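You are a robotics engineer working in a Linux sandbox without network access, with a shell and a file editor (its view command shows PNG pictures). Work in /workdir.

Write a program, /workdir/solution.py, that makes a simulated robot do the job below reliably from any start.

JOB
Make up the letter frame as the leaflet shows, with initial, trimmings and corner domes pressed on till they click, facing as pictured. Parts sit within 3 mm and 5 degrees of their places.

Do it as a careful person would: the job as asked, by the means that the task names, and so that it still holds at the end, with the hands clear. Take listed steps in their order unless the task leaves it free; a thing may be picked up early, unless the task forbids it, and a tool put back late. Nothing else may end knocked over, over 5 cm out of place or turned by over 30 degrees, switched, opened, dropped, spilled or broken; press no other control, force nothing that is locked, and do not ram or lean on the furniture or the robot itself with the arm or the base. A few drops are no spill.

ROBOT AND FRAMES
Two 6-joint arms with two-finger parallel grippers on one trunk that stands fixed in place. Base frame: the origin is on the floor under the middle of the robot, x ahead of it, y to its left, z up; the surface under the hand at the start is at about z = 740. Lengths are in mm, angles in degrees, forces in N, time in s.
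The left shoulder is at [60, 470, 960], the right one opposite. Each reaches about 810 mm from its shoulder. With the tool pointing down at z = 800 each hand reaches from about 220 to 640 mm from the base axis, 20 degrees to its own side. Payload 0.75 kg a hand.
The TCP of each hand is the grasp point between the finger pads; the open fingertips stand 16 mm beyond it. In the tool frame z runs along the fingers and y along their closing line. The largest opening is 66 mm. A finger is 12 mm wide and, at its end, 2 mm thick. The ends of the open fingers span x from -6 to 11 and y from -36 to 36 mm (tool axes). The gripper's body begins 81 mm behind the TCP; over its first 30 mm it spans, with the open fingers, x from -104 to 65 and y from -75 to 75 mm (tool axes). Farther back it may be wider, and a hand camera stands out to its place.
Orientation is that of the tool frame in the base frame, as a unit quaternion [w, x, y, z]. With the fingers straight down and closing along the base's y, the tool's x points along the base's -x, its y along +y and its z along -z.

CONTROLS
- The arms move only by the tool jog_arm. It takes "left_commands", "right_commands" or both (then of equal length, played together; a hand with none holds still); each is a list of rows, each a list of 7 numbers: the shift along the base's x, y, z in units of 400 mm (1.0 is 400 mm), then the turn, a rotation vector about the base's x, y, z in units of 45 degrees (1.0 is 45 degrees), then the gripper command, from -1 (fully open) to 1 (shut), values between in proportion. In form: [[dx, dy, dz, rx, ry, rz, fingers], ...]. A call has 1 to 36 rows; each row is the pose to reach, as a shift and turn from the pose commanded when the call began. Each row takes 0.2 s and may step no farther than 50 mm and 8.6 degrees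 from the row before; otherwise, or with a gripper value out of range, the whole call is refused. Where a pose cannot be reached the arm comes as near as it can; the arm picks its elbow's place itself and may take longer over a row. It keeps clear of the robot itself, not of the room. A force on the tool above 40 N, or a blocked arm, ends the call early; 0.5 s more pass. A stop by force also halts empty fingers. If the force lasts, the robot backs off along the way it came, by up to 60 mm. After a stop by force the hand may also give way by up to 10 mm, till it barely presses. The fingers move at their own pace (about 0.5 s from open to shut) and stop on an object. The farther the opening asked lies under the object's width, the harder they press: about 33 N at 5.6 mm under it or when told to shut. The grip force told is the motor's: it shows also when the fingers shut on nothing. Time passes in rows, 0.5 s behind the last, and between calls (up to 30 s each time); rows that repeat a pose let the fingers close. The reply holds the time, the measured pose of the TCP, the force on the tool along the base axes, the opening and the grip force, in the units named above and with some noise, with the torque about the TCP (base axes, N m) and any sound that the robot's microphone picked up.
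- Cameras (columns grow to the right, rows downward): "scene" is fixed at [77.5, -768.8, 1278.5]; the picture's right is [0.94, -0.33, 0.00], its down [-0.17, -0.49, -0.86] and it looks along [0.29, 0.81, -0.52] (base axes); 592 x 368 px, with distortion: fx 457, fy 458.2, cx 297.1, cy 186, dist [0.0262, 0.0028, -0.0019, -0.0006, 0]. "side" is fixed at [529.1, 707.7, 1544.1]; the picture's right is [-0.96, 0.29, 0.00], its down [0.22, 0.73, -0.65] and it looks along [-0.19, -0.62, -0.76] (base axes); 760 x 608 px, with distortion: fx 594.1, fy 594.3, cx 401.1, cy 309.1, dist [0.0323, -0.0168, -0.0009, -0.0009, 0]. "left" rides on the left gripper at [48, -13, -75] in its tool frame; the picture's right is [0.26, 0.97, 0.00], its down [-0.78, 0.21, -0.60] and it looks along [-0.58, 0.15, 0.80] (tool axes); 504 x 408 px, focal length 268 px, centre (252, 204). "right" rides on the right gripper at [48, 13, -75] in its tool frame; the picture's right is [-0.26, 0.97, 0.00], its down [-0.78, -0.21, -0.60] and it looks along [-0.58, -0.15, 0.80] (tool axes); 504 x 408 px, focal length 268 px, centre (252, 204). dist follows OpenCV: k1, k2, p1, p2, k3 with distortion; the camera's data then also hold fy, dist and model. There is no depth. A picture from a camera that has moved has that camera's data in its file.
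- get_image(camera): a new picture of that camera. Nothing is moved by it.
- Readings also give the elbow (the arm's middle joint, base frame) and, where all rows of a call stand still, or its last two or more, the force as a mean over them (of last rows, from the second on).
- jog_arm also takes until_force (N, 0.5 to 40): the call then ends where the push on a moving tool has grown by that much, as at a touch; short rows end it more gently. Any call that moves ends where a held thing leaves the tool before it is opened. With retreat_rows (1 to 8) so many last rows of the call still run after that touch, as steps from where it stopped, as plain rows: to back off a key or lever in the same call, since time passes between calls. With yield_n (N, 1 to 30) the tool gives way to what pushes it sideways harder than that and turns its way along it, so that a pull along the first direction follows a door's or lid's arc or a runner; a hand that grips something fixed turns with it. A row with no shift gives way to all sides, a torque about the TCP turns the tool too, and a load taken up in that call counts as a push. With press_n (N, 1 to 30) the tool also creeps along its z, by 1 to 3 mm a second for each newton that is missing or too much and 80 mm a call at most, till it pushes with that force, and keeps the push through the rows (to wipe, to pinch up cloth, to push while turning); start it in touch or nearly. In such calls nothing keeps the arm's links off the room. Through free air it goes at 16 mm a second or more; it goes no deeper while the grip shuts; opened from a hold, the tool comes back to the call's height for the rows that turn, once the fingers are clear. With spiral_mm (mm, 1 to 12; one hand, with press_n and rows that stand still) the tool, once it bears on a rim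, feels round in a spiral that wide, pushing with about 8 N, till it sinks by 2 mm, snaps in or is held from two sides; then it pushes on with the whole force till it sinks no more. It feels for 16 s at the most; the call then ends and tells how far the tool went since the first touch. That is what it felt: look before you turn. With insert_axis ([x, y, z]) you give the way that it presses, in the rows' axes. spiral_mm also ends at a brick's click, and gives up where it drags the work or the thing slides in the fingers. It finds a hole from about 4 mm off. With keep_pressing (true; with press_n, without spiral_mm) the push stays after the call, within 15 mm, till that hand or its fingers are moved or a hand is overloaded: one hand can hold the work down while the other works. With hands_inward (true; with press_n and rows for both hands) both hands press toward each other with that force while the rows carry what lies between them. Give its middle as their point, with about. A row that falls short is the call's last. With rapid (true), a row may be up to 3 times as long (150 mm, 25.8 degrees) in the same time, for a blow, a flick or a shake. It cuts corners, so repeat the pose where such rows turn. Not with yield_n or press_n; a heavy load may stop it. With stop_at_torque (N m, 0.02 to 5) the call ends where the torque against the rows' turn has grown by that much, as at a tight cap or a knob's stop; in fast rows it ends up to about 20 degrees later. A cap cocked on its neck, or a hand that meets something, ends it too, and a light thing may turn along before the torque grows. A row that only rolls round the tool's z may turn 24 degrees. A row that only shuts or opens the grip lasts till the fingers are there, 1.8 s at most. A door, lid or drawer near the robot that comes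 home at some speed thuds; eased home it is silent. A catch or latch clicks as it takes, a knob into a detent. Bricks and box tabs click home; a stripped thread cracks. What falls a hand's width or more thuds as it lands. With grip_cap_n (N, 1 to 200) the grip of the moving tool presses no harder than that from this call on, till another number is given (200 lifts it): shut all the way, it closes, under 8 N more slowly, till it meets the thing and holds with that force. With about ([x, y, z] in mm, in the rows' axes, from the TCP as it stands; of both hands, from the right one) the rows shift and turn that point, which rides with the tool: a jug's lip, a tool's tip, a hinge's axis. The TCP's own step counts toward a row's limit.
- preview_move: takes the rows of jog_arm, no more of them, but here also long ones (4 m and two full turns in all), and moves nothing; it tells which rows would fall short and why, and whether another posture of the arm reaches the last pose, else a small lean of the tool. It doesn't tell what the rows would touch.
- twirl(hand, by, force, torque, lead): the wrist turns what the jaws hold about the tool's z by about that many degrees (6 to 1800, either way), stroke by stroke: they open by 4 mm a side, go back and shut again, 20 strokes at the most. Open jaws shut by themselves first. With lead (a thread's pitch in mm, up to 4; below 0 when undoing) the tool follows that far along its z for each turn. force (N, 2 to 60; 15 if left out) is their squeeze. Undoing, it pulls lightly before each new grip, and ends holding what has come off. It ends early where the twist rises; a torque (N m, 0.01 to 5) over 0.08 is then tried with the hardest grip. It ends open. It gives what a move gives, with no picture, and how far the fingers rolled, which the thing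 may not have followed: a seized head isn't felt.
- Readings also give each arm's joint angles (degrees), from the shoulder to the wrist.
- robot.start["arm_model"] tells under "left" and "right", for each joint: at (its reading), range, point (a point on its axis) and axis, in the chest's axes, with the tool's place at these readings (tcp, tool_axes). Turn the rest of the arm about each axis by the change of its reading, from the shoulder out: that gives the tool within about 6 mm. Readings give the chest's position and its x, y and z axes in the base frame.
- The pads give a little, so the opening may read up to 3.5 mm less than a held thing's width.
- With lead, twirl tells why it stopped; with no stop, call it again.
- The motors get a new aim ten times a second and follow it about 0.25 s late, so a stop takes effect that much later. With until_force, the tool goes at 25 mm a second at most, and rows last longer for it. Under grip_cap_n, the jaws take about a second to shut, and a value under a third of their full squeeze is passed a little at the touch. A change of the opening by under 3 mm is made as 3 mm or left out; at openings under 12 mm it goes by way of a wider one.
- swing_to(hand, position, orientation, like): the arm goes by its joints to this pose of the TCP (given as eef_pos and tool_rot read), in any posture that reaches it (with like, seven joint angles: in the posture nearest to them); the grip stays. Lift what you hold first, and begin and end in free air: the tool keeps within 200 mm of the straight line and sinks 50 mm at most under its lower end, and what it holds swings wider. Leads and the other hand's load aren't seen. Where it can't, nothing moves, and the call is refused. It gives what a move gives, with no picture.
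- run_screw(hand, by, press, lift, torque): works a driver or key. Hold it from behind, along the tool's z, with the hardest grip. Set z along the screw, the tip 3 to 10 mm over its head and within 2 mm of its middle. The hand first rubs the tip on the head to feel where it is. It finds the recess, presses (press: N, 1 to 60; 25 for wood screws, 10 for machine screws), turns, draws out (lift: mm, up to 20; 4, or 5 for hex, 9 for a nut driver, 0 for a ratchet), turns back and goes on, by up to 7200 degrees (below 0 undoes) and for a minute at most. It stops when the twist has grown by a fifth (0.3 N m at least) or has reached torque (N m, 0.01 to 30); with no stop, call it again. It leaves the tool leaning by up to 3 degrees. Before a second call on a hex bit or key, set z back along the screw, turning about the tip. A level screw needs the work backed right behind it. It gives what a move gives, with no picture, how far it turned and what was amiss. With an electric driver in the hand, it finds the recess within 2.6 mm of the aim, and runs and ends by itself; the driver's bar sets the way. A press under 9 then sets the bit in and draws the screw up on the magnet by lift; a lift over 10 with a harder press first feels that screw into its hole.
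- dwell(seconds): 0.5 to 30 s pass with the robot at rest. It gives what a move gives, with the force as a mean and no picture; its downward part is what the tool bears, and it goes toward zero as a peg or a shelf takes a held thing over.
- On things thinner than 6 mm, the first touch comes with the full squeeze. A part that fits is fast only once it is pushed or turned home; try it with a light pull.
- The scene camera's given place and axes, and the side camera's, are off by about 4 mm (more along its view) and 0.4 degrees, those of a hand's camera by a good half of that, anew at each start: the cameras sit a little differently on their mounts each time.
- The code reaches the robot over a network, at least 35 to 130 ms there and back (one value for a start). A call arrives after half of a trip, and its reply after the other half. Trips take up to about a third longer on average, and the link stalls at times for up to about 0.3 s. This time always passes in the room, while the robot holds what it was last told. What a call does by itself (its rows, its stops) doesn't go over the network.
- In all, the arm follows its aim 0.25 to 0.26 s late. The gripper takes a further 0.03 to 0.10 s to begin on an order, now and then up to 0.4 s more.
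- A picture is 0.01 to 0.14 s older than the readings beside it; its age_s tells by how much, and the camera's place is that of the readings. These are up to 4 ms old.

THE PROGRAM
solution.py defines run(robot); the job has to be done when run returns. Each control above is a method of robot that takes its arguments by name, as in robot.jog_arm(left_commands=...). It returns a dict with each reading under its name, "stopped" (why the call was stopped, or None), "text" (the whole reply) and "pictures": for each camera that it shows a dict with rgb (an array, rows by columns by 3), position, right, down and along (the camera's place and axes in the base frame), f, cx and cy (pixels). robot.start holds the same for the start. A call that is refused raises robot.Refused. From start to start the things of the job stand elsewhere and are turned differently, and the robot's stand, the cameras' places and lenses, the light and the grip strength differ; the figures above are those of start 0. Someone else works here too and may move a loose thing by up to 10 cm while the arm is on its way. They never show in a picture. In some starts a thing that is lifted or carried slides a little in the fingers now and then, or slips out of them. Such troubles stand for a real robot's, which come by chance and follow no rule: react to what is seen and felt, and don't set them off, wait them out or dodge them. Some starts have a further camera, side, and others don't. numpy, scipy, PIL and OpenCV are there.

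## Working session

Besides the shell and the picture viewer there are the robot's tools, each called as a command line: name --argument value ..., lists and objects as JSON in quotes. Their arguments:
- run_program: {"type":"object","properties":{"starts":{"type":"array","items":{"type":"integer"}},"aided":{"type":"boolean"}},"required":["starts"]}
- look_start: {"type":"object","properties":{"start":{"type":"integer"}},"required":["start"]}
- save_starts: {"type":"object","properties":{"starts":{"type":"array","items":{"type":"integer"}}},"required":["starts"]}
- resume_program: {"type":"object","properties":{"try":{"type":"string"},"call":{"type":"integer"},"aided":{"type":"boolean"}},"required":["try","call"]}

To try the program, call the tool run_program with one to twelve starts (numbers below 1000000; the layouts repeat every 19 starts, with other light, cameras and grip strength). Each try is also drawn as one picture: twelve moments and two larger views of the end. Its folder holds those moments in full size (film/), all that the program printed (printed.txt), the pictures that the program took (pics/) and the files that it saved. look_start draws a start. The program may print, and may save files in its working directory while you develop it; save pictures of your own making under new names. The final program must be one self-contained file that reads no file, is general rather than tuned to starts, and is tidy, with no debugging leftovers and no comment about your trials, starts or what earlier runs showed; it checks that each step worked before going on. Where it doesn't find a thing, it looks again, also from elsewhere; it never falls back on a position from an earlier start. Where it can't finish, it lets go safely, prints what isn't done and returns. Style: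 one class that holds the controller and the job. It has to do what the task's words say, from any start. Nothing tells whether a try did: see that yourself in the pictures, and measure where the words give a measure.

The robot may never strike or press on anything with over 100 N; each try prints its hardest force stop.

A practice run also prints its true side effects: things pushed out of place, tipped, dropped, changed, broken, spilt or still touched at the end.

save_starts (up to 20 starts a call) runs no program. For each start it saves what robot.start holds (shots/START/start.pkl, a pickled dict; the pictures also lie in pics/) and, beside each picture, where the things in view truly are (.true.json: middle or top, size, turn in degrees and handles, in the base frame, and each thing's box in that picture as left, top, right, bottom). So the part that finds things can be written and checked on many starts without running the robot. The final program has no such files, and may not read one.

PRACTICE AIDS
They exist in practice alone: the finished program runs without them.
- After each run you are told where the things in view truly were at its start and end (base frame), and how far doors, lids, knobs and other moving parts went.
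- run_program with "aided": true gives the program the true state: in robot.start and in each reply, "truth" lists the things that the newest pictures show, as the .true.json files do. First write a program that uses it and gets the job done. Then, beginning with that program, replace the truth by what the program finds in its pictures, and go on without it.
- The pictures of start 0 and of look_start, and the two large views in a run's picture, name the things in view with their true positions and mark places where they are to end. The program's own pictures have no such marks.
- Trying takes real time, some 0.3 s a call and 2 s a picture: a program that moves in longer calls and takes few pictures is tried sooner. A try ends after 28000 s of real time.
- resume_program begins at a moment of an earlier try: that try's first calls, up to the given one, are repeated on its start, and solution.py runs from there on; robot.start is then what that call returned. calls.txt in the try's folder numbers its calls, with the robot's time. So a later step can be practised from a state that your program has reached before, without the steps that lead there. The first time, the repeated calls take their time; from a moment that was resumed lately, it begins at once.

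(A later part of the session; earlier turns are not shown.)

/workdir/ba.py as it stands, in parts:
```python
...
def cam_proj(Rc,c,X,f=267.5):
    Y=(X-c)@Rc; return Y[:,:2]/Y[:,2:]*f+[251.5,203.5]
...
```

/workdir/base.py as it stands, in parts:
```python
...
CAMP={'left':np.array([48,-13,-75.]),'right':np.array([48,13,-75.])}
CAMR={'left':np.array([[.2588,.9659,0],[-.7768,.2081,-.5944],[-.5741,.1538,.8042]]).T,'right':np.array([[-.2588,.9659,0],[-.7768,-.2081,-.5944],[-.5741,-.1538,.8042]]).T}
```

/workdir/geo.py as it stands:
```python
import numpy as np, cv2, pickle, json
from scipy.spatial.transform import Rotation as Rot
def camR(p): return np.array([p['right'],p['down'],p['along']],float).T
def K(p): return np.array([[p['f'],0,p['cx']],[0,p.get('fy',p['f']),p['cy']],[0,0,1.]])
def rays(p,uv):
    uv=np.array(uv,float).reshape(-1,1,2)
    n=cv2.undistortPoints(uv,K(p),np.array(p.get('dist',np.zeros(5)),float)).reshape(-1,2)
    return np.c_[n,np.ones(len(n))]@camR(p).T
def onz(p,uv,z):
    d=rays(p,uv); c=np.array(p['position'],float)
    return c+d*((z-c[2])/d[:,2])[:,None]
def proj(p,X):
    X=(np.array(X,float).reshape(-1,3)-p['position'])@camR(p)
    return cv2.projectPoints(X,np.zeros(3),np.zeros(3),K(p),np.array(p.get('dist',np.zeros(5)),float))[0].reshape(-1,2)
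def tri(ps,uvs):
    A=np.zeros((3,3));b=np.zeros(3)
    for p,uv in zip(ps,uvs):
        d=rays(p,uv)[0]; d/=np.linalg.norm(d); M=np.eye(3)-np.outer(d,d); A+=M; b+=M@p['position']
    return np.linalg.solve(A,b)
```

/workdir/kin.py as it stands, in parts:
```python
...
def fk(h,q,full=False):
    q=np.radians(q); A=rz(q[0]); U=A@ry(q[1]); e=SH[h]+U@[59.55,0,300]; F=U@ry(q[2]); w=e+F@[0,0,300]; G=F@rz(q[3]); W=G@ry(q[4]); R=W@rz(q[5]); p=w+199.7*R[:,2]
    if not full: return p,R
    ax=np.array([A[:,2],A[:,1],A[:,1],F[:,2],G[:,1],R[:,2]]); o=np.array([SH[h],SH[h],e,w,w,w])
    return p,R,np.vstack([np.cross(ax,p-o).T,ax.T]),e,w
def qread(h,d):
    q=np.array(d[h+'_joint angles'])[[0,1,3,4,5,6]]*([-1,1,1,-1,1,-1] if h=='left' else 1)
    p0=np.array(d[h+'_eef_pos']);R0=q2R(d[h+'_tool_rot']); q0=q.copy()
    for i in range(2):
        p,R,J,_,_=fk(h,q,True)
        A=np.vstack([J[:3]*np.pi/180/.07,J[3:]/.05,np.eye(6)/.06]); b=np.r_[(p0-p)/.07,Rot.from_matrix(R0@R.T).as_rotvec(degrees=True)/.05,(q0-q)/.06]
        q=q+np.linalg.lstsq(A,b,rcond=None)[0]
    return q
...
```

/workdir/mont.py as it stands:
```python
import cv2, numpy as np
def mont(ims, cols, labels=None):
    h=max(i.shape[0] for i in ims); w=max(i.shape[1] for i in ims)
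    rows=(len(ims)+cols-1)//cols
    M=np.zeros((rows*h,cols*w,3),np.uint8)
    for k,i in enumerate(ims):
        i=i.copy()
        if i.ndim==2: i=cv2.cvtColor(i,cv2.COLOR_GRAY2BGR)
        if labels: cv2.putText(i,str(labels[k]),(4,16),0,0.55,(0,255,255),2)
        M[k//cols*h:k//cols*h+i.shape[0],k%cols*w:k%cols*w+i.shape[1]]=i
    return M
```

View /workdir/start0/pics/000_side.png

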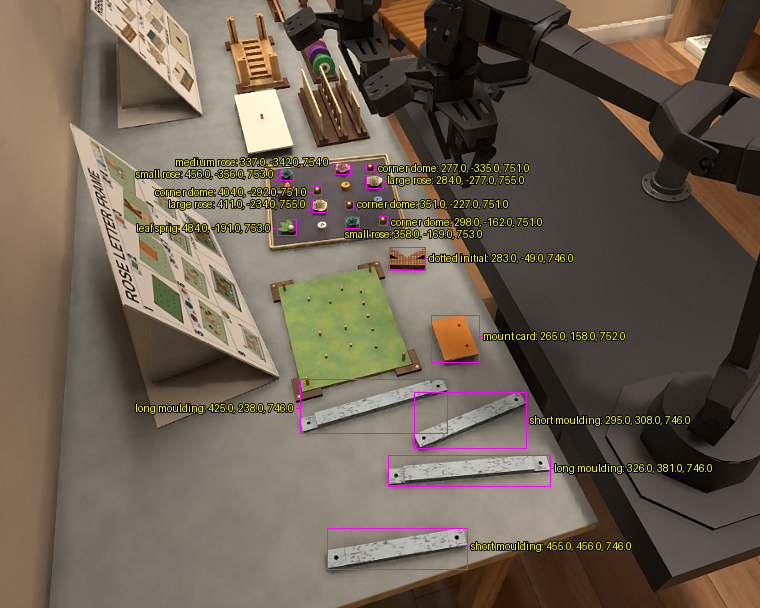

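View /workdir/v/leaf_top.png

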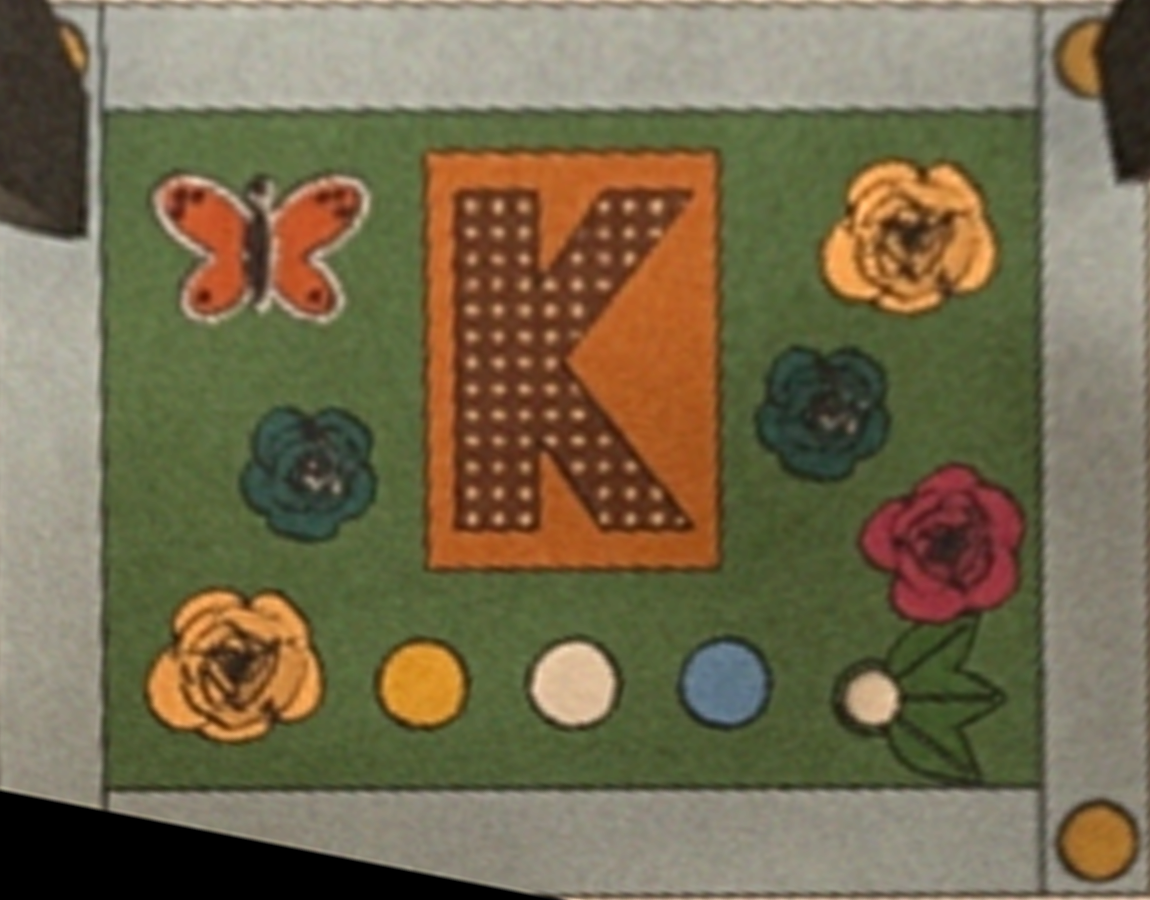

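```bash
cd /workdir; ls v shots/0 shots/0/pics; python -c "
import json
d=json.load(open('shots/0/pics/000_side.true.json')) if False else None
import glob
for f in glob.glob('shots/0/**/*.true.json',recursive=True):
    print(f); 
    d=json.load(open(f)); 
    for t in (d if isinstance(d,list) else d.get('things',d)): print('  ',t)
    break
"
```

```text
shots/0:
pics
start.pkl

shots/0/pics:
000_left.json
000_left.png
000_left.true.json
000_right.json
000_right.png
000_right.true.json
000_scene.json
000_scene.png
000_scene.true.json
000_side.json
000_side.png
000_side.true.json

v:
a.png
b.png
leaf_top.png
sc_a.png
sc_b.png
shots/0/pics/000_side.true.json
   {'name': 'long moulding', 'centre': [425.0, 238.0, 746.0], 'size': [230.0, 22.0, 12.0], 'yaw': 1.0, 'tilt': 0, 'foot_top_z': [740.0, 752.0], 'box': [300, 379, 447, 433]}
   {'name': 'short moulding', 'centre': [295.0, 308.0, 746.0], 'size': [180.0, 22.0, 12.0], 'yaw': 7.0, 'tilt': 0, 'foot_top_z': [740.0, 752.0], 'box': [414, 392, 526, 448]}
   {'name': 'long moulding', 'centre': [326.0, 381.0, 746.0], 'size': [230.0, 22.0, 12.0], 'yaw': 168.0, 'tilt': 0, 'foot_top_z': [740.0, 752.0], 'box': [388, 455, 550, 486]}
   {'name': 'short moulding', 'centre': [455.0, 456.0, 746.0], 'size': [180.0, 22.0, 12.0], 'yaw': -8.0, 'tilt': 0, 'foot_top_z': [740.0, 752.0], 'box': [327, 528, 467, 569]}
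   {'name': 'mount card', 'centre': [265.0, 158.0, 752.0], 'size': [58.0, 84.0, 4.0], 'yaw': -4.0, 'tilt': 0, 'foot_top_z': [750.0, 754.0], 'box': [431, 315, 479, 362]}
   {'name': 'dotted initial', 'centre': [283.0, -49.0, 746.0], 'size': [47.0, 68.0, 12.0], 'yaw': -108.0, 'tilt': 0, 'foot_top_z': [740.0, 752.0], 'box': [389, 247, 425, 270]}
   {'name': 'corner dome', 'centre': [298.0, -162.0, 751.0], 'size': [16.0, 16.0, 13.0], 'yaw': -97.0, 'tilt': 0, 'foot_top_z': [744.0, 757.0], 'box': [379, 216, 387, 225]}
   {'name': 'corner dome', 'centre': [277.0, -335.0, 751.0], 'size': [16.0, 16.0, 13.0], 'yaw': -97.0, 'tilt': 0, 'foot_top_z': [744.0, 757.0], 'box': [366, 163, 374, 171]}
   {'name': 'corner dome', 'centre': [351.0, -227.0, 751.0], 'size': [16.0, 16.0, 13.0], 'yaw': -97.0, 'tilt': 0, 'foot_top_z': [744.0, 757.0], 'box': [345, 201, 353, 209]}
   {'name': 'corner dome', 'centre': [404.0, -292.0, 751.0], 'size': [16.0, 16.0, 13.0], 'yaw': -97.0, 'tilt': 0, 'foot_top_z': [744.0, 757.0], 'box': [313, 186, 321, 195]}
   {'name': 'large rose', 'centre': [411.0, -234.0, 755.0], 'size': [29.0, 29.0, 21.0], 'yaw': -97.0, 'tilt': 0, 'foot_top_z': [744.0, 765.0], 'box': [312, 199, 327, 212]}
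   {'name': 'large rose', 'centre': [284.0, -277.0, 755.0], 'size': [29.0, 29.0, 21.0], 'yaw': -27.0, 'tilt': 0, 'foot_top_z': [744.0, 765.0], 'box': [366, 175, 383, 188]}
   {'name': 'small rose', 'centre': [358.0, -169.0, 753.0], 'size': [23.0, 23.0, 19.0], 'yaw': -67.0, 'tilt': 0, 'foot_top_z': [744.0, 762.0], 'box': [345, 217, 359, 228]}
   {'name': 'small rose', 'centre': [456.0, -356.0, 753.0], 'size': [23.0, 23.0, 19.0], 'yaw': 43.0, 'tilt': 0, 'foot_top_z': [744.0, 762.0], 'box': [280, 169, 293, 180]}
   {'name': 'medium rose', 'centre': [337.0, -342.0, 754.0], 'size': [26.0, 26.0, 20.0], 'yaw': -87.0, 'tilt': 0, 'foot_top_z': [744.0, 764.0], 'box': [335, 163, 350, 174]}
   {'name': 'leaf sprig', 'centre': [484.0, -191.0, 753.0], 'size': [34.0, 34.0, 18.0], 'yaw': -47.0, 'tilt': 0, 'foot_top_z': [744.0, 762.0], 'box': [277, 219, 296, 235]}
```

```bash
cd /workdir; python -c "
import pickle,cv2,numpy as np
from mont import *
L=pickle.load(open('runs/004_start0/log.pkl','rb'))
print([(l['name'],l['h']) for l in L])
ims=[cv2.cvtColor(l['pic']['rgb'][::-1,::-1],cv2.COLOR_RGB2BGR) for l in L]
cv2.imwrite('v/a.png',mont(ims[:12],4,[l['name'] for l in L[:12]]))
cv2.imwrite('v/b.png',mont(ims[12:],4,[l['name'] for l in L[12:]]))
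print(L[0]['reply'], L[0]['last']['text'])
"; cat e3.py
```

```text
[('tray', 'right'), ('t0', 'right'), ('t1', 'right'), ('t2', 'right'), ('t3', 'right'), ('t4', 'right'), ('t5', 'right'), ('u0', 'right'), ('u1', 'right'), ('u2', 'right'), ('u3', 'right'), ('K', 'right'), ('b0', 'right'), ('b2', 'right'), ('b3', 'left'), ('b4', 'left'), ('b5', 'left'), ('b6', 'left'), ('card', 'left'), ('card2', 'left'), ('m0', 'left'), ('m1', 'left'), ('m2', 'left')]
{'stopped': None, 'text': 'taken', 'taken': '', 'truth': [{'name': 'long moulding', 'centre': [425.0, 238.0, 746.0], 'size': [230.0, 22.0, 12.0], 'yaw': 1.0, 'tilt': 0, 'foot_top_z': [740.0, 752.0]}, {'name': 'short moulding', 'centre': [295.0, 308.0, 746.0], 'size': [180.0, 22.0, 12.0], 'yaw': 7.0, 'tilt': 0, 'foot_top_z': [740.0, 752.0]}, {'name': 'long moulding', 'centre': [326.0, 381.0, 746.0], 'size': [230.0, 22.0, 12.0], 'yaw': 168.0, 'tilt': 0, 'foot_top_z': [740.0, 752.0]}, {'name': 'short moulding', 'centre': [455.0, 456.0, 746.0], 'size': [180.0, 22.0, 12.0], 'yaw': -8.0, 'tilt': 0, 'foot_top_z': [740.0, 752.0]}, {'name': 'mount card', 'centre': [265.0, 158.0, 752.0], 'size': [58.0, 84.0, 4.0], 'yaw': -4.0, 'tilt': 0, 'foot_top_z': [750.0, 754.0]}, {'name': 'dotted initial', 'centre': [283.0, -49.0, 746.0], 'size': [47.0, 68.0, 12.0], 'yaw': -108.0, 'tilt': 0, 'foot_top_z': [740.0, 752.0]}, {'name': 'corner dome', 'centre': [298.0, -162.0, 751.0], 'size': [16.0, 16.0, 13.0], 'yaw': -97.0, 'tilt': 0, 'foot_top_z': [744.0, 757.0]}, {'name': 'corner dome', 'centre': [277.0, -335.0, 751.0], 'size': [16.0, 16.0, 13.0], 'yaw': -97.0, 'tilt': 0, 'foot_top_z': [744.0, 757.0]}, {'name': 'corner dome', 'centre': [351.0, -227.0, 751.0], 'size': [16.0, 16.0, 13.0], 'yaw': -97.0, 'tilt': 0, 'foot_top_z': [744.0, 757.0]}, {'name':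 'corner dome', 'centre': [404.0, -292.0, 751.0], 'size': [16.0, 16.0, 13.0], 'yaw': -97.0, 'tilt': 0, 'foot_top_z': [744.0, 757.0]}, {'name': 'large rose', 'centre': [411.0, -234.0, 755.0], 'size': [29.0, 29.0, 21.0], 'yaw': -97.0, 'tilt': 0, 'foot_top_z': [744.0, 765.0]}, {'name': 'large rose', 'centre': [284.0, -277.0, 755.0], 'size': [29.0, 29.0, 21.0], 'yaw': -27.0, 'tilt': 0, 'foot_top_z': [744.0, 765.0]}, {'name': 'small rose', 'centre': [358.0, -169.0, 753.0], 'size': [23.0, 23.0, 19.0], 'yaw': -67.0, 'tilt': 0, 'foot_top_z': [744.0, 762.0]}, {'name': 'small rose', 'centre': [456.0, -356.0, 753.0], 'size': [23.0, 23.0, 19.0], 'yaw': 43.0, 'tilt': 0, 'foot_top_z': [744.0, 762.0]}, {'name': 'medium rose', 'centre': [337.0, -342.0, 754.0], 'size': [26.0, 26.0, 20.0], 'yaw': -87.0, 'tilt': 0, 'foot_top_z': [744.0, 764.0]}, {'name': 'leaf sprig', 'centre': [484.0, -191.0, 753.0], 'size': [34.0, 34.0, 18.0], 'yaw': -47.0, 'tilt': 0, 'foot_top_z': [744.0, 762.0]}]} time_s: 4.4
left_eef_pos: [300.4, 299.9, 1000.9]
left_tool_rot: [-0.01, -0.001, 1.0, 0.005]
left_ft_force: [5.1, -3.6, 1.6]
left_mean force: [4.46, -3.68, 1.82]
left_moment: [0.06, 0.17, 0.05]
left_gripper_width: 66.0
left_gripper_force: 0.1
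left_joint angles: [35.1, -10.1, 0.0, 112.7, 0.2, 78.7, 35.1]
left_elbow: [64.9, 466.0, 1266.1]
right_eef_pos: [375.8, -262.7, 928.9]
right_tool_rot: [-0.007, -0.001, 1.0, -0.001]
right_ft_force: [5.0, 3.5, 0.6]
right_mean force: [4.25, 2.98, 0.56]
right_moment: [-0.14, 0.12, -0.01]
right_gripper_width: 66.0
right_gripper_force: 0.0
right_joint angles: [33.1, 8.8, 0.0, 104.5, 0.4, 67.5, 32.8]
right_elbow: [148.0, -413.0, 1247.0]
right joints allow a turn about the tool's z of: [140.0, -200.0]
chest position: [-0.1, -0.1, 959.9]
chest axes: [[1.0, 0.0, 0.0], [0.0, 1.0, 0.0], [0.0, 0.0, 1.0]]
def run(robot):
    b=B(robot)
    def look(h,T,d,Rt,name,v=-0.4):
        T=np.array(T,float)
        ray=Rt@CAMR[h]@np.array([0,v,1.]); ray/=np.linalg.norm(ray)
        p=T-ray*d-Rt@CAMP[h]
        q=ik(h,p,Rt)
        if q is None or q[1]>68 or p[2]<790: print('skip',name,p,q); return
        b.go(h,p,Rt,hold=2); b.pic(h,name)
    b.go('left',[300,300,1000])
    Z=Ry(20)@DOWN
    look('right',[370,-260,750],260,DOWN,'tray',-0.5)
    for i,(x,y) in enumerate([(295,-200),(290,-300),(350,-290),(420,-170),(460,-210),(465,-320)]):
        look('right',[x,y,755],120,DOWN,f't{i}',-0.45)
    for i,(x,y) in enumerate([(465,-300),(484,-191),(350,-290),(295,-200)]):
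        look('right',[x,y,755],125,Ry(-35)@DOWN,f'u{i}',-0.35)
    b.go('right',[300,-150,850],DOWN)
    look('right',[283,-49,750],130,DOWN,'K',-0.45)
    look('right',[400,0,746],150,Rz(30)@DOWN,'b0',-0.4)
    look('right',[440,60,746],230,Rz(30)@DOWN,'b1',-0.4)
    look('right',[440,60,746],190,Rz(50)@Ry(-20)@DOWN,'b2',-0.3)
    b.go('right',[350,-250,1000],DOWN)
    look('left',[440,60,746],260,DOWN,'b3',-0.5)
    look('left',[440,100,746],170,Rz(-30)@DOWN,'b4',-0.4)
    look('left',[400,60,746],140,Rz(-30)@DOWN,'b5',-0.4)
    look('left',[360,160,746],125,Rz(-30)@DOWN,'b6',-0.4)
    look('left',[265,158,752],130,DOWN,'card',-0.45)
    look('left',[265,158,752],130,Ry(-40)@DOWN,'card2',-0.35)
    look('left',[370,330,752],260,DOWN,'m0',-0.5)
    look('left',[350,270,752],130,Rz(-90)@DOWN,'m1',-0.4)
    look('left',[370,290,752],140,Rz(-90)@Ry(-35)@DOWN,'m2',-0.35)
    b.save()
```

View /workdir/v/a.png

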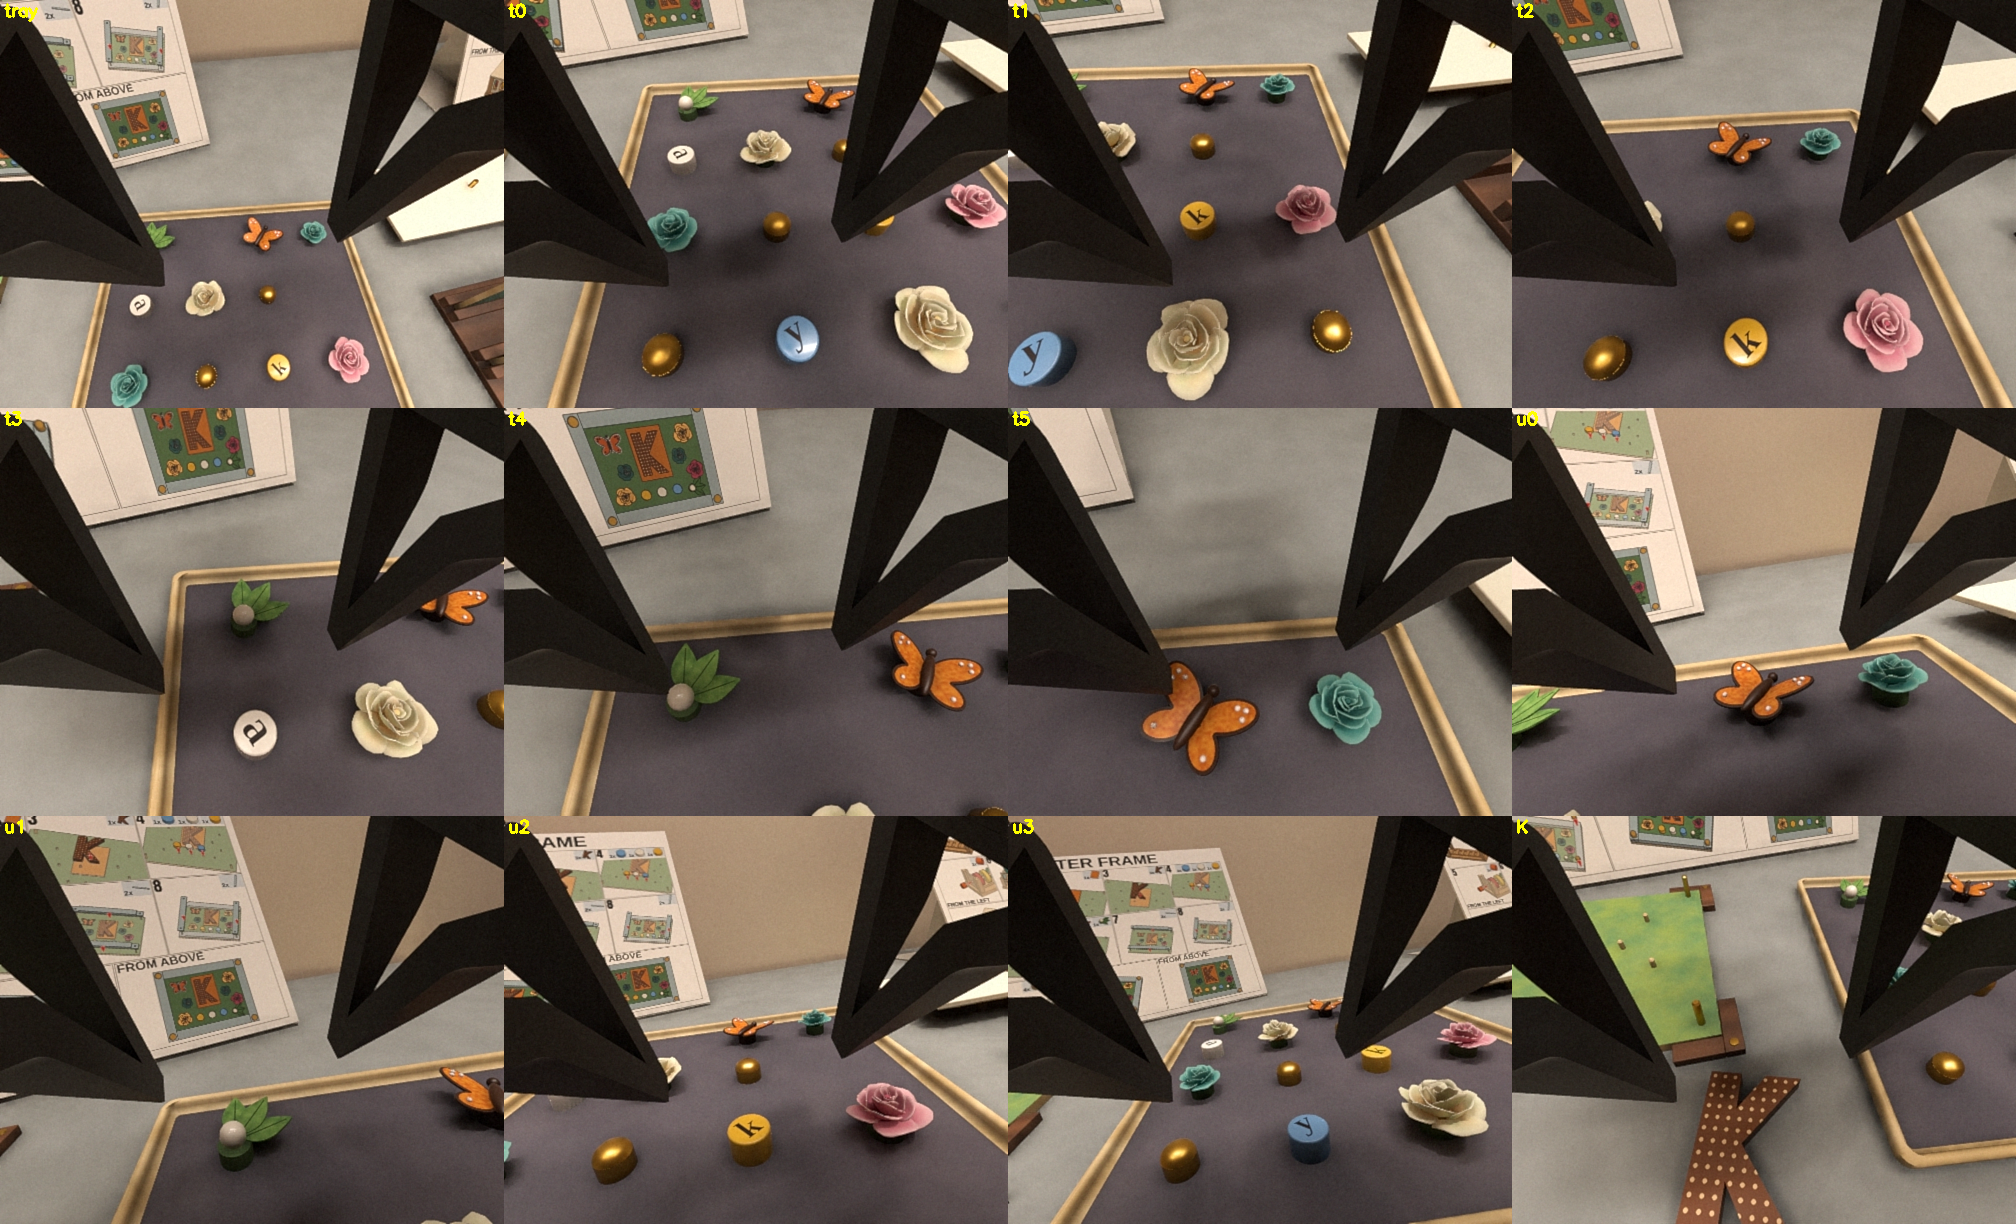

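View /workdir/v/b.png

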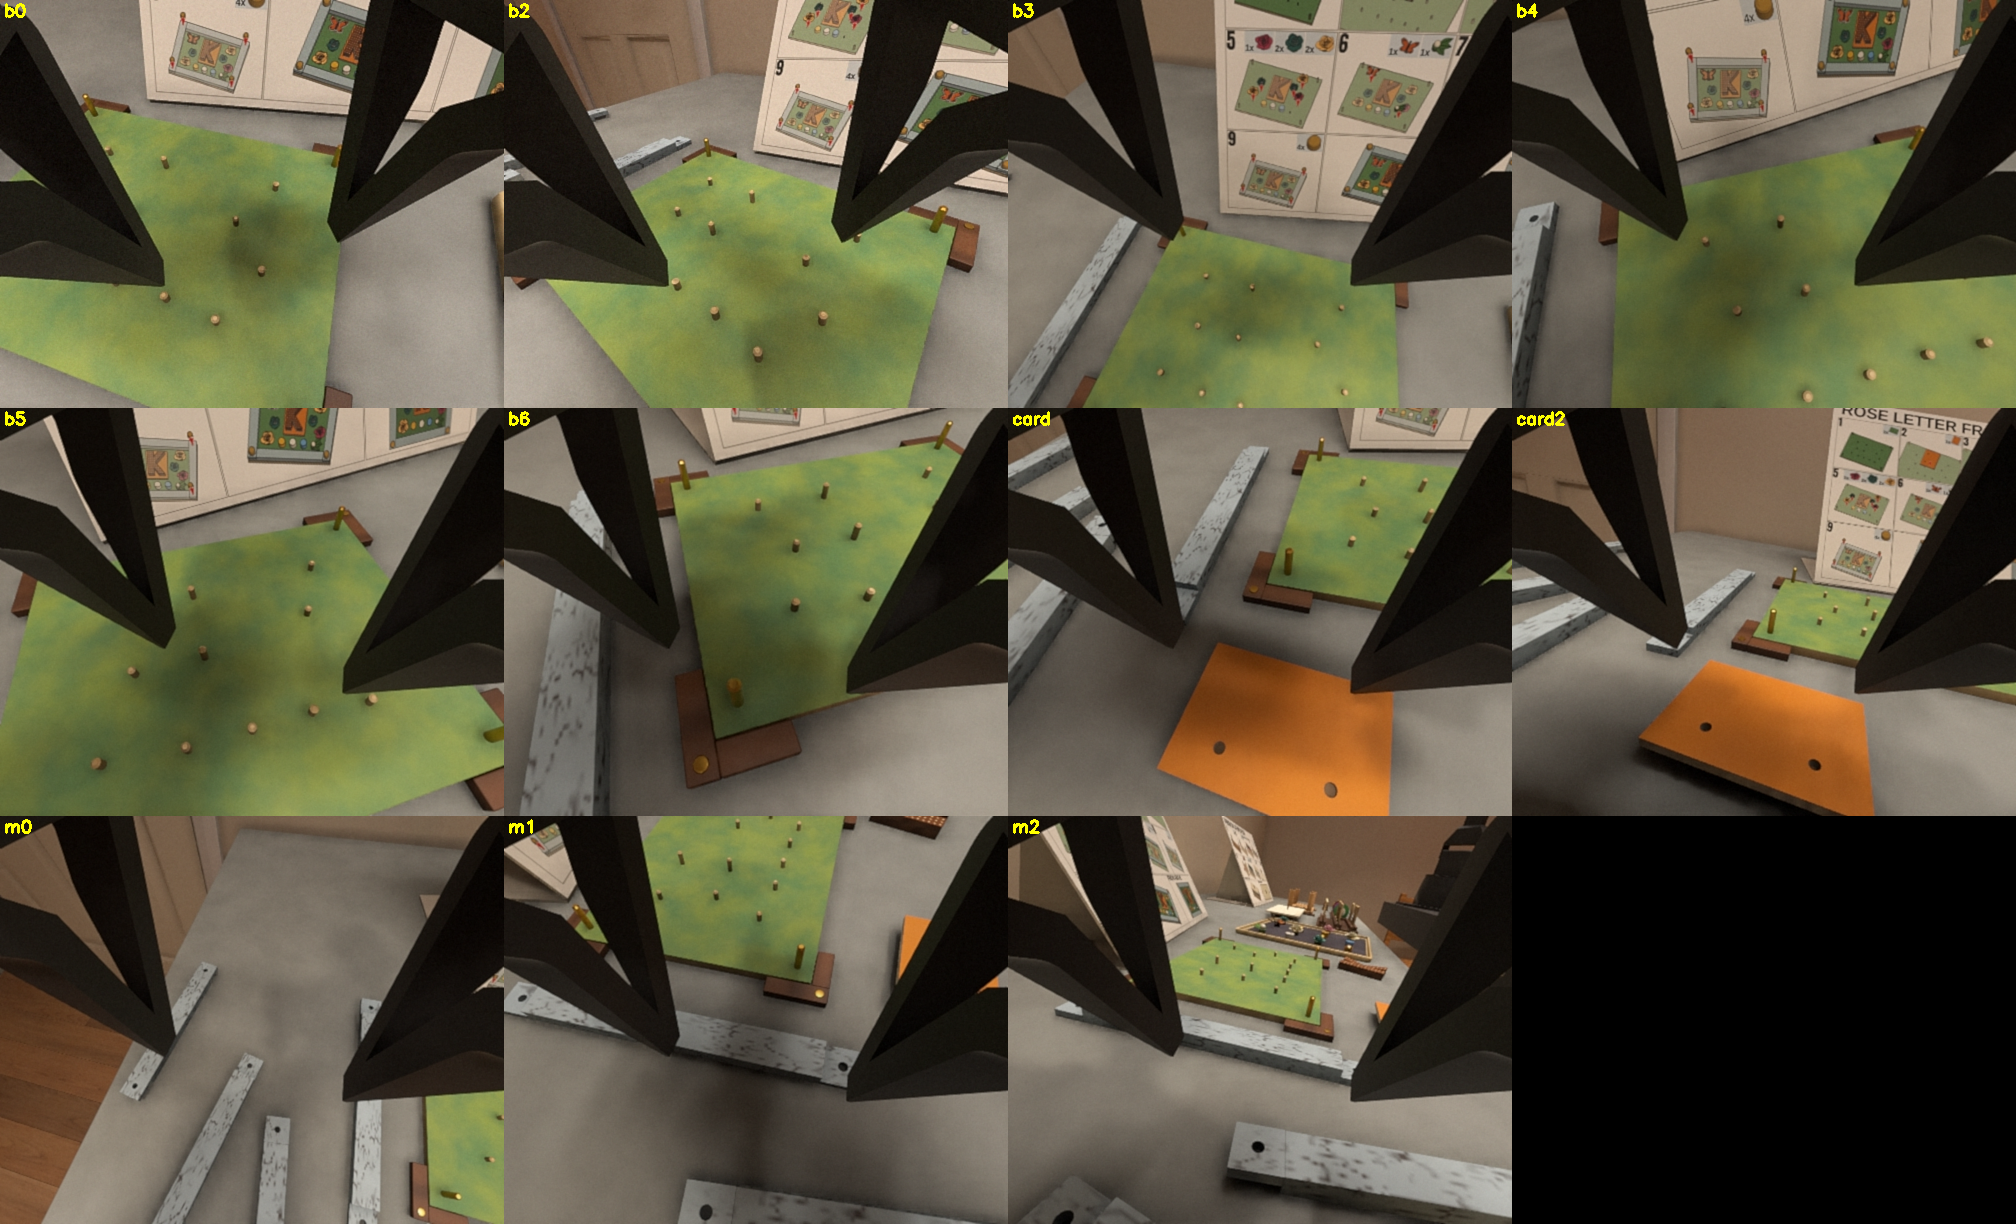

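```bash
cd /workdir; cat e4.py; python -c "
import pickle,cv2,numpy as np
from mont import *
L=pickle.load(open('runs/005_start0/log.pkl','rb'))
print([(i,l['name'],l['last'][l['h']+'_gripper_width']) for i,l in enumerate(L) if l['last'][l['h']+'_gripper_width']<65][:80])
"
```

```text
def run(robot):
    b=B(robot); rng=np.random.default_rng(1)
    BL=np.array([562,150,742.]); n=np.array([-0.853,-0.177,0.4905])
    body=np.array([[0,36,16],[0,-36,16],[-104,30,-81],[-104,-30,-81],[-120,0,-100],[65,20,-75],[65,-20,-75],[20,75,-81],[20,-75,-81],[-20,75,-81],[-20,-75,-81.]])
    for h,o in(('right','left'),('left','right')):
        sg=1 if h=='left' else -1
        b.go(h,b.cmd[h][0]*[1,1,0]+[0,0,1000])
        b.go(o,[300,-sg*330,1000],DOWN)
        poses=[]
        while len(poses)<36:
            T=np.array([rng.uniform(410,540),rng.uniform(-40,190),rng.uniform(795,870)])
            rad=np.degrees(np.arctan2(T[1]-SH[h][1],T[0]-60))
            hd=rad+rng.uniform(-50,50); tl=rng.uniform(-5,42)
            R=Rz(hd)@Ry(-tl)@DOWN; p=T-12*R[:,2]; q=ik(h,p,R); pts=body@R.T+p
            if q is None or q[1]>66 or q[2]<22 or ((pts-BL)@n).min()<22 or pts[:,2].min()<788: continue
            c=p+R@CAMP[h]; d=R@CAMR[h]@[0,-.45,1]; g=c+d*(748-c[2])/d[2]
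            if abs(g[0]-440)>65 or abs(g[1]-76)>85: continue
            poses.append((hd,tl,p,R))
        poses.sort(key=lambda a:a[0]+(a[1]>20)*200)
        for i,(hd,tl,p,R) in enumerate(poses):
            b.go(h,p,R,g=[-1,-1,0.1,0.5,-1,1][i%6],hold=2); b.pic(h,f'{h}{i}')
            if i in(8,27):
                for j,d in enumerate([(1,0,0),(2,0,0),(4,0,0),(8,0,0),(6,0,0),(4,0,0),(0,0,0),(0,2,0),(0,4,0),(0,8,0),(0,4,0),(0,0,0),(0,0,3),(0,0,8),(0,0,16),(0,0,12),(0,0,8),(0,0,0)]):
                    b.go(h,p+d,R,hold=0); b.pic(h,f'{h}{i}s{j}')
                b.last=robot.dwell(seconds=5); b.pic(h,f'{h}{i}d')
    b.save()
[(2, 'right2', 30.0), (3, 'right3', 17.0), (5, 'right5', 0.0), (8, 'right8', 29.9), (9, 'right8s0', 29.9), (10, 'right8s1', 29.9), (11, 'right8s2', 29.9), (12, 'right8s3', 29.9), (13, 'right8s4', 29.9), (14, 'right8s5', 29.9), (15, 'right8s6', 29.9), (16, 'right8s7', 29.9), (17, 'right8s8', 29.9), (18, 'right8s9', 29.9), (19, 'right8s10', 29.9), (20, 'right8s11', 29.9), (21, 'right8s12', 29.9), (22, 'right8s13', 29.9), (23, 'right8s14', 29.9), (24, 'right8s15', 29.9), (25, 'right8s16', 29.9), (26, 'right8s17', 29.9), (27, 'right8d', 29.9), (28, 'right9', 16.9), (30, 'right11', 0.0), (33, 'right14', 29.8), (34, 'right15', 16.7), (36, 'right17', 0.0), (39, 'right20', 29.8), (40, 'right21', 16.8), (42, 'right23', 0.0), (45, 'right26', 30.0), (46, 'right27', 17.0), (47, 'right27s0', 17.0), (48, 'right27s1', 17.0), (49, 'right27s2', 17.0), (50, 'right27s3', 17.0), (51, 'right27s4', 17.0), (52, 'right27s5', 17.0), (53, 'right27s6', 17.0), (54, 'right27s7', 17.0), (55, 'right27s8', 17.0), (56, 'right27s9', 17.0), (57, 'right27s10', 17.0), (58, 'right27s11', 17.0), (59, 'right27s12', 17.0), (60, 'right27s13', 17.0), (61, 'right27s14', 17.0), (62, 'right27s15',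 17.0), (63, 'right27s16', 17.0), (64, 'right27s17', 17.0), (65, 'right27d', 17.0), (67, 'right29', 0.0), (70, 'right32', 29.9), (71, 'right33', 16.9), (73, 'right35', 0.0), (76, 'left2', 30.0), (77, 'left3', 17.0), (79, 'left5', 0.0), (82, 'left8', 30.0), (83, 'left8s0', 30.0), (84, 'left8s1', 30.0), (85, 'left8s2', 30.0), (86, 'left8s3', 30.0), (87, 'left8s4', 30.0), (88, 'left8s5', 30.0), (89, 'left8s6', 30.0), (90, 'left8s7', 30.0), (91, 'left8s8', 30.0), (92, 'left8s9', 30.0), (93, 'left8s10', 30.0), (94, 'left8s11', 30.0), (95, 'left8s12', 30.0), (96, 'left8s13', 30.0), (97, 'left8s14', 30.0), (98, 'left8s15', 30.0), (99, 'left8s16', 30.0), (100, 'left8s17', 30.0), (101, 'left8d', 30.0), (102, 'left9', 17.0)]
```

```bash
cd /workdir; python -c "
import pickle,cv2,numpy as np
from mont import *
L=pickle.load(open('runs/005_start0/log.pkl','rb'))
ims=[]
for w in (66,30,17,0):
    S=np.array([l['pic']['rgb'] for l in L if l['h']=='right' and abs(l['last']['right_gripper_width']-w)<.5 and 's' not in l['name']]).astype(np.float32)
    m=S.mean(0); m=(255*(m/255)**.5).astype(np.uint8)
    ims.append(cv2.resize(m[...,::-1],None,fx=2,fy=2,interpolation=cv2.INTER_CUBIC))
cv2.imwrite('v/a.png',mont(ims,2))
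"
```

```text
(no output)
```

View /workdir/v/a.png

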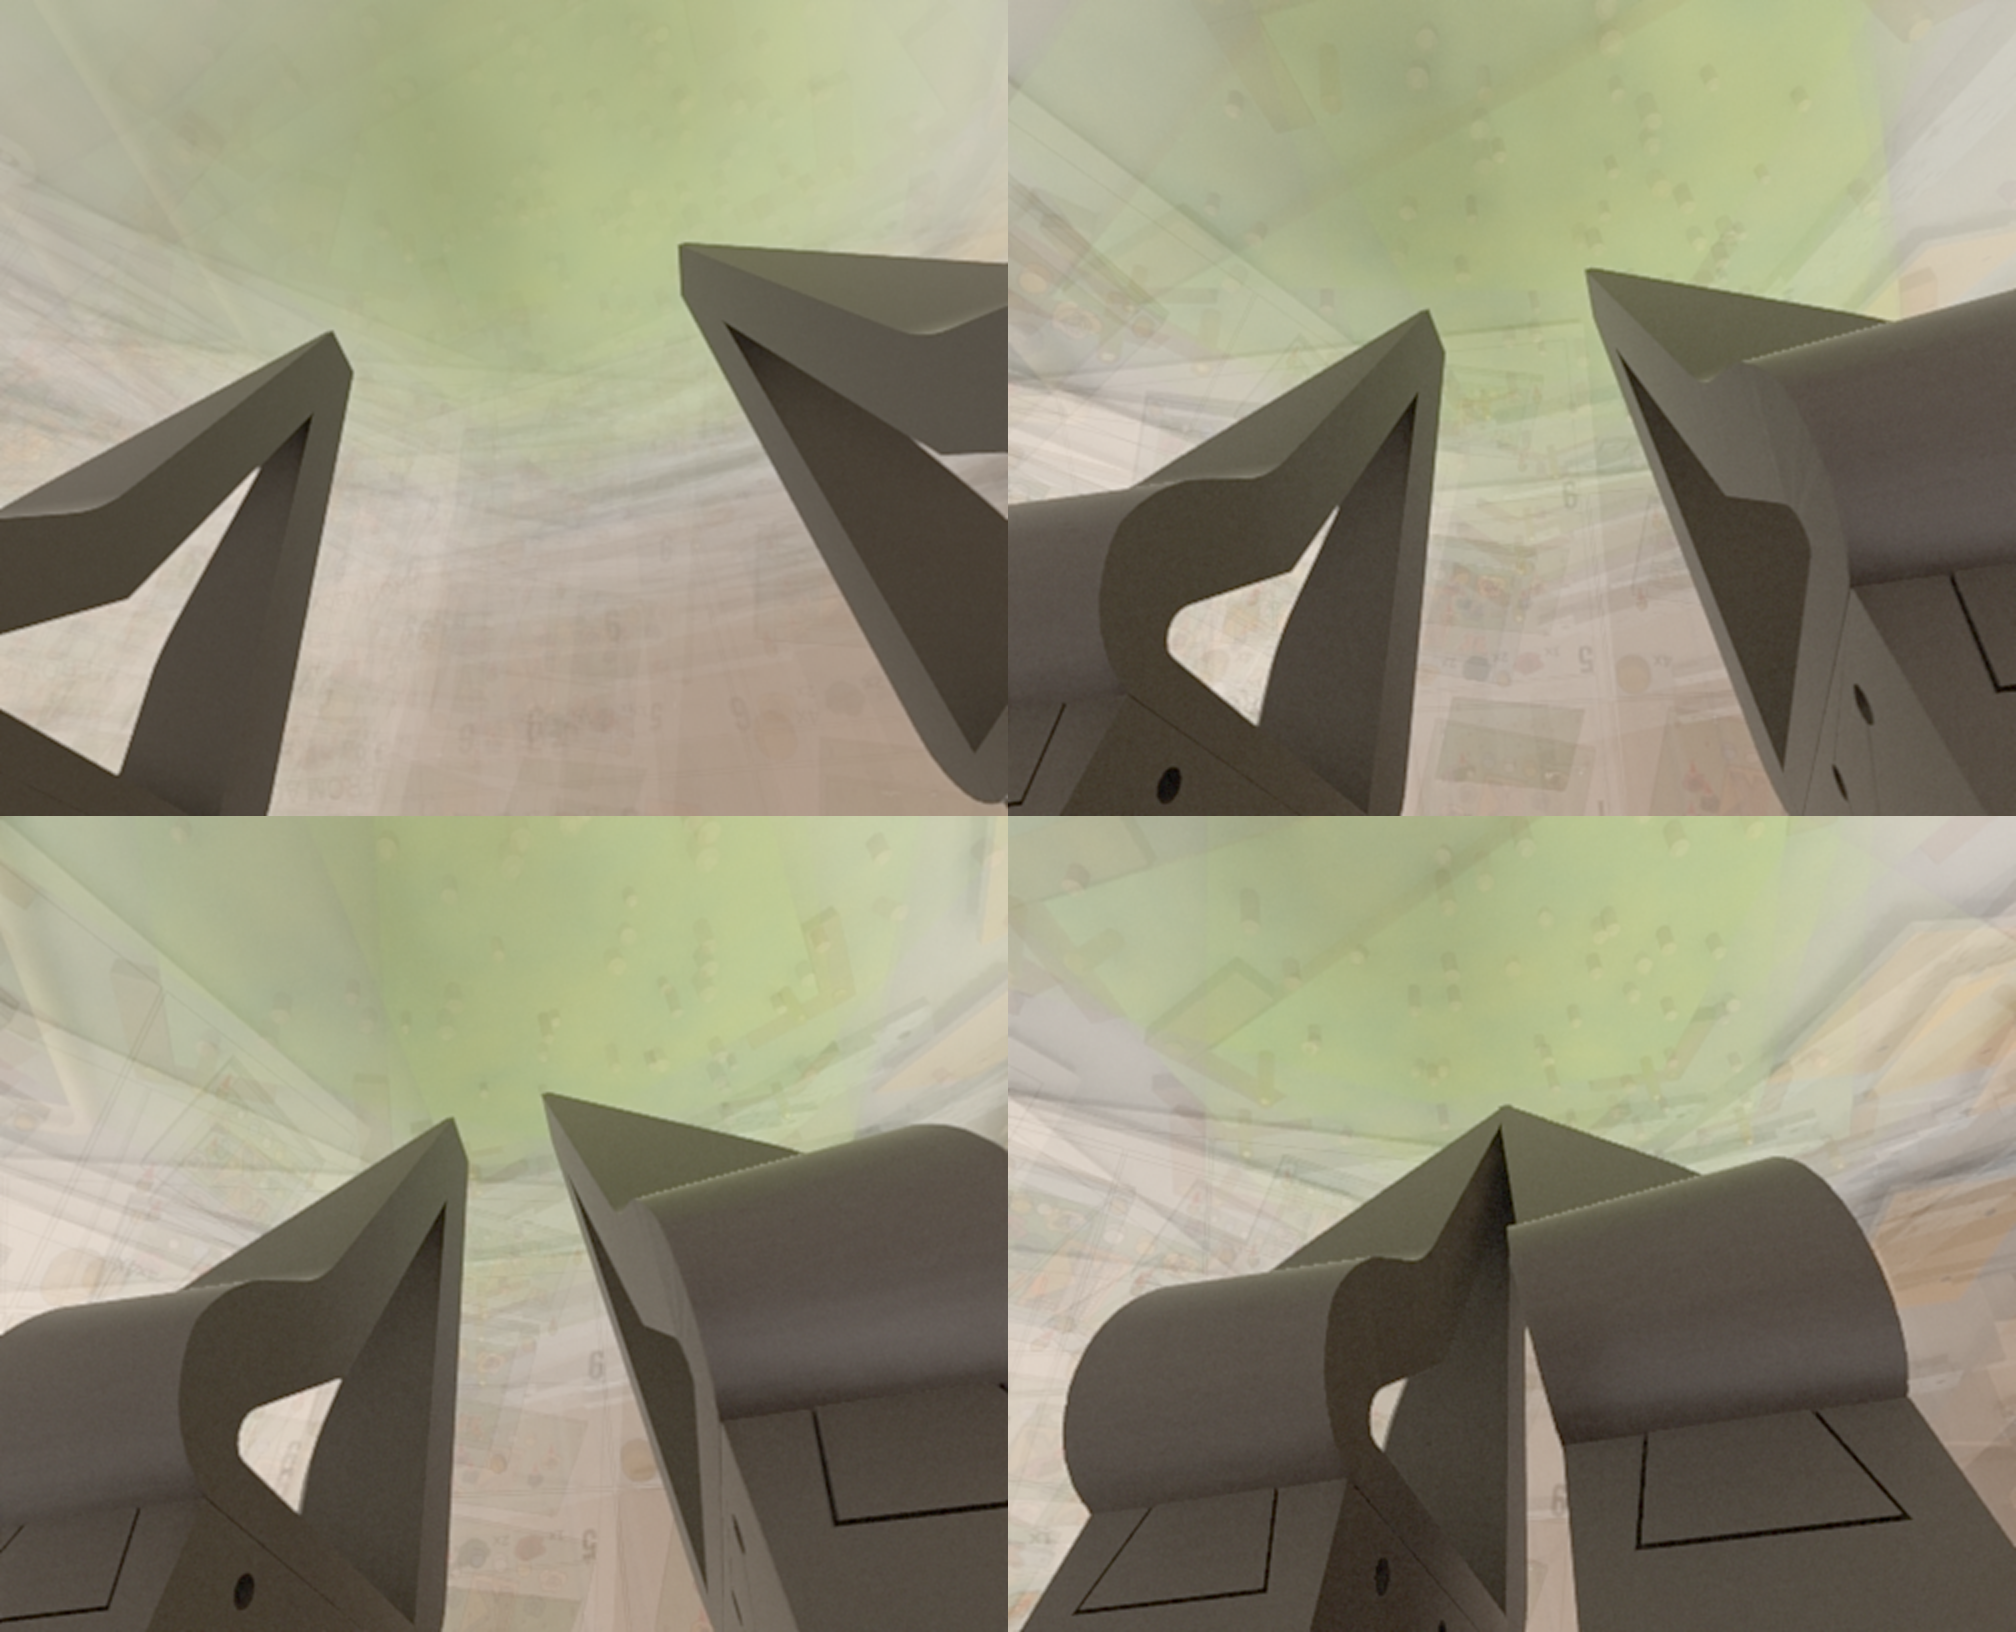

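```bash
cd /workdir; cat > t7.py <<'E'
from kin import *
from ba import *
D,W=pickle.load(open('ba.pkl','rb'))
G=[l for l in D if len(l['m'][0])>=4 and l['e']<0.3 and 's' not in l['name'] and 'd' not in l['name']]
for l in G:
    l['q']=qread(l['h'],l['last']); l['g']=fk(l['h'],l['q'],True)[2][2]/1000
def cam(h,q,x):
    g=fk(h,q,True)[2][2]/1000
    p,R=fk(h,q+x[:6]+x[12:18]*g); return R@Rot.from_rotvec(x[6:9],degrees=True).as_matrix()@CAMR[h],p+R@(CAMP[h]+x[9:12]),p,R
sig=np.r_[[3]*6,[.3]*3,[2]*3,[3]*6]
def res(x):
    Wb=W+x[36:].reshape(12,3); r=[]
    for l in G:
        Rc,c,_,_=cam(l['h'],l['q'],x[:18] if l['h']=='right' else x[18:36])
        r.append((cam_proj(Rc,c,Wb[l['m'][0]])-l['m'][1][:,:2]).ravel())
    return np.r_[np.concatenate(r)/.3,x[:18]/sig,x[18:36]/sig,x[36:]/20]
if __name__=='__main__':
    r=least_squares(res,np.zeros(72),loss='soft_l1'); x=r.x
    print(len(G),np.sqrt(np.mean(r.fun[:-72]**2))*.3); print(x[:36].reshape(6,6)); Wb=W+x[36:].reshape(12,3); print(Wb)
    C=np.linalg.inv(r.jac.T@r.jac); print(np.sqrt(np.diag(C))[:42].reshape(-1,6))
    pickle.dump((x[:18],x[18:36],Wb),open('cal0.pkl','wb'))
E
time python t7.py
```

```text
68 0.2935474356889654
[[ 0.56  0.6  -0.68 -1.59  0.76 -0.71]
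 [-0.21  0.05  0.01 -0.38 -1.34 -0.47]
 [ 0.    0.51 -0.88 -0.69 -0.47 -0.  ]
 [-0.16  0.22 -0.07  0.42  0.39  0.08]
 [-0.24 -0.13 -0.01 -0.66  0.8   2.32]
 [-0.    0.26 -0.11 -1.06 -0.84  0.  ]]
[[476.6  131.88 751.02]
 [432.59 121.88 750.89]
 [393.54 136.91 750.81]
 [389.58  99.84 750.9 ]
 [389.54  69.77 750.77]
 [389.59  39.82 750.82]
 [386.58  10.74 750.79]
 [417.63  -4.26 750.82]
 [444.54  19.85 750.83]
 [479.59   2.83 750.82]
 [476.55  84.81 752.64]
 [432.55  84.77 752.77]]
[[0.02 0.17 0.14 0.02 0.03 0.3 ]
 [0.03 0.04 0.3  0.14 0.27 0.32]
 [3.   0.2  0.34 0.35 0.28 3.  ]
 [0.02 0.16 0.1  0.01 0.02 0.3 ]
 [0.03 0.04 0.3  0.13 0.26 0.26]
 [3.   0.19 0.24 0.31 0.17 3.  ]
 [0.18 0.2  0.61 0.18 0.18 0.6 ]]
real	0m13.214s
user	0m15.902s
sys	0m0.105s
```

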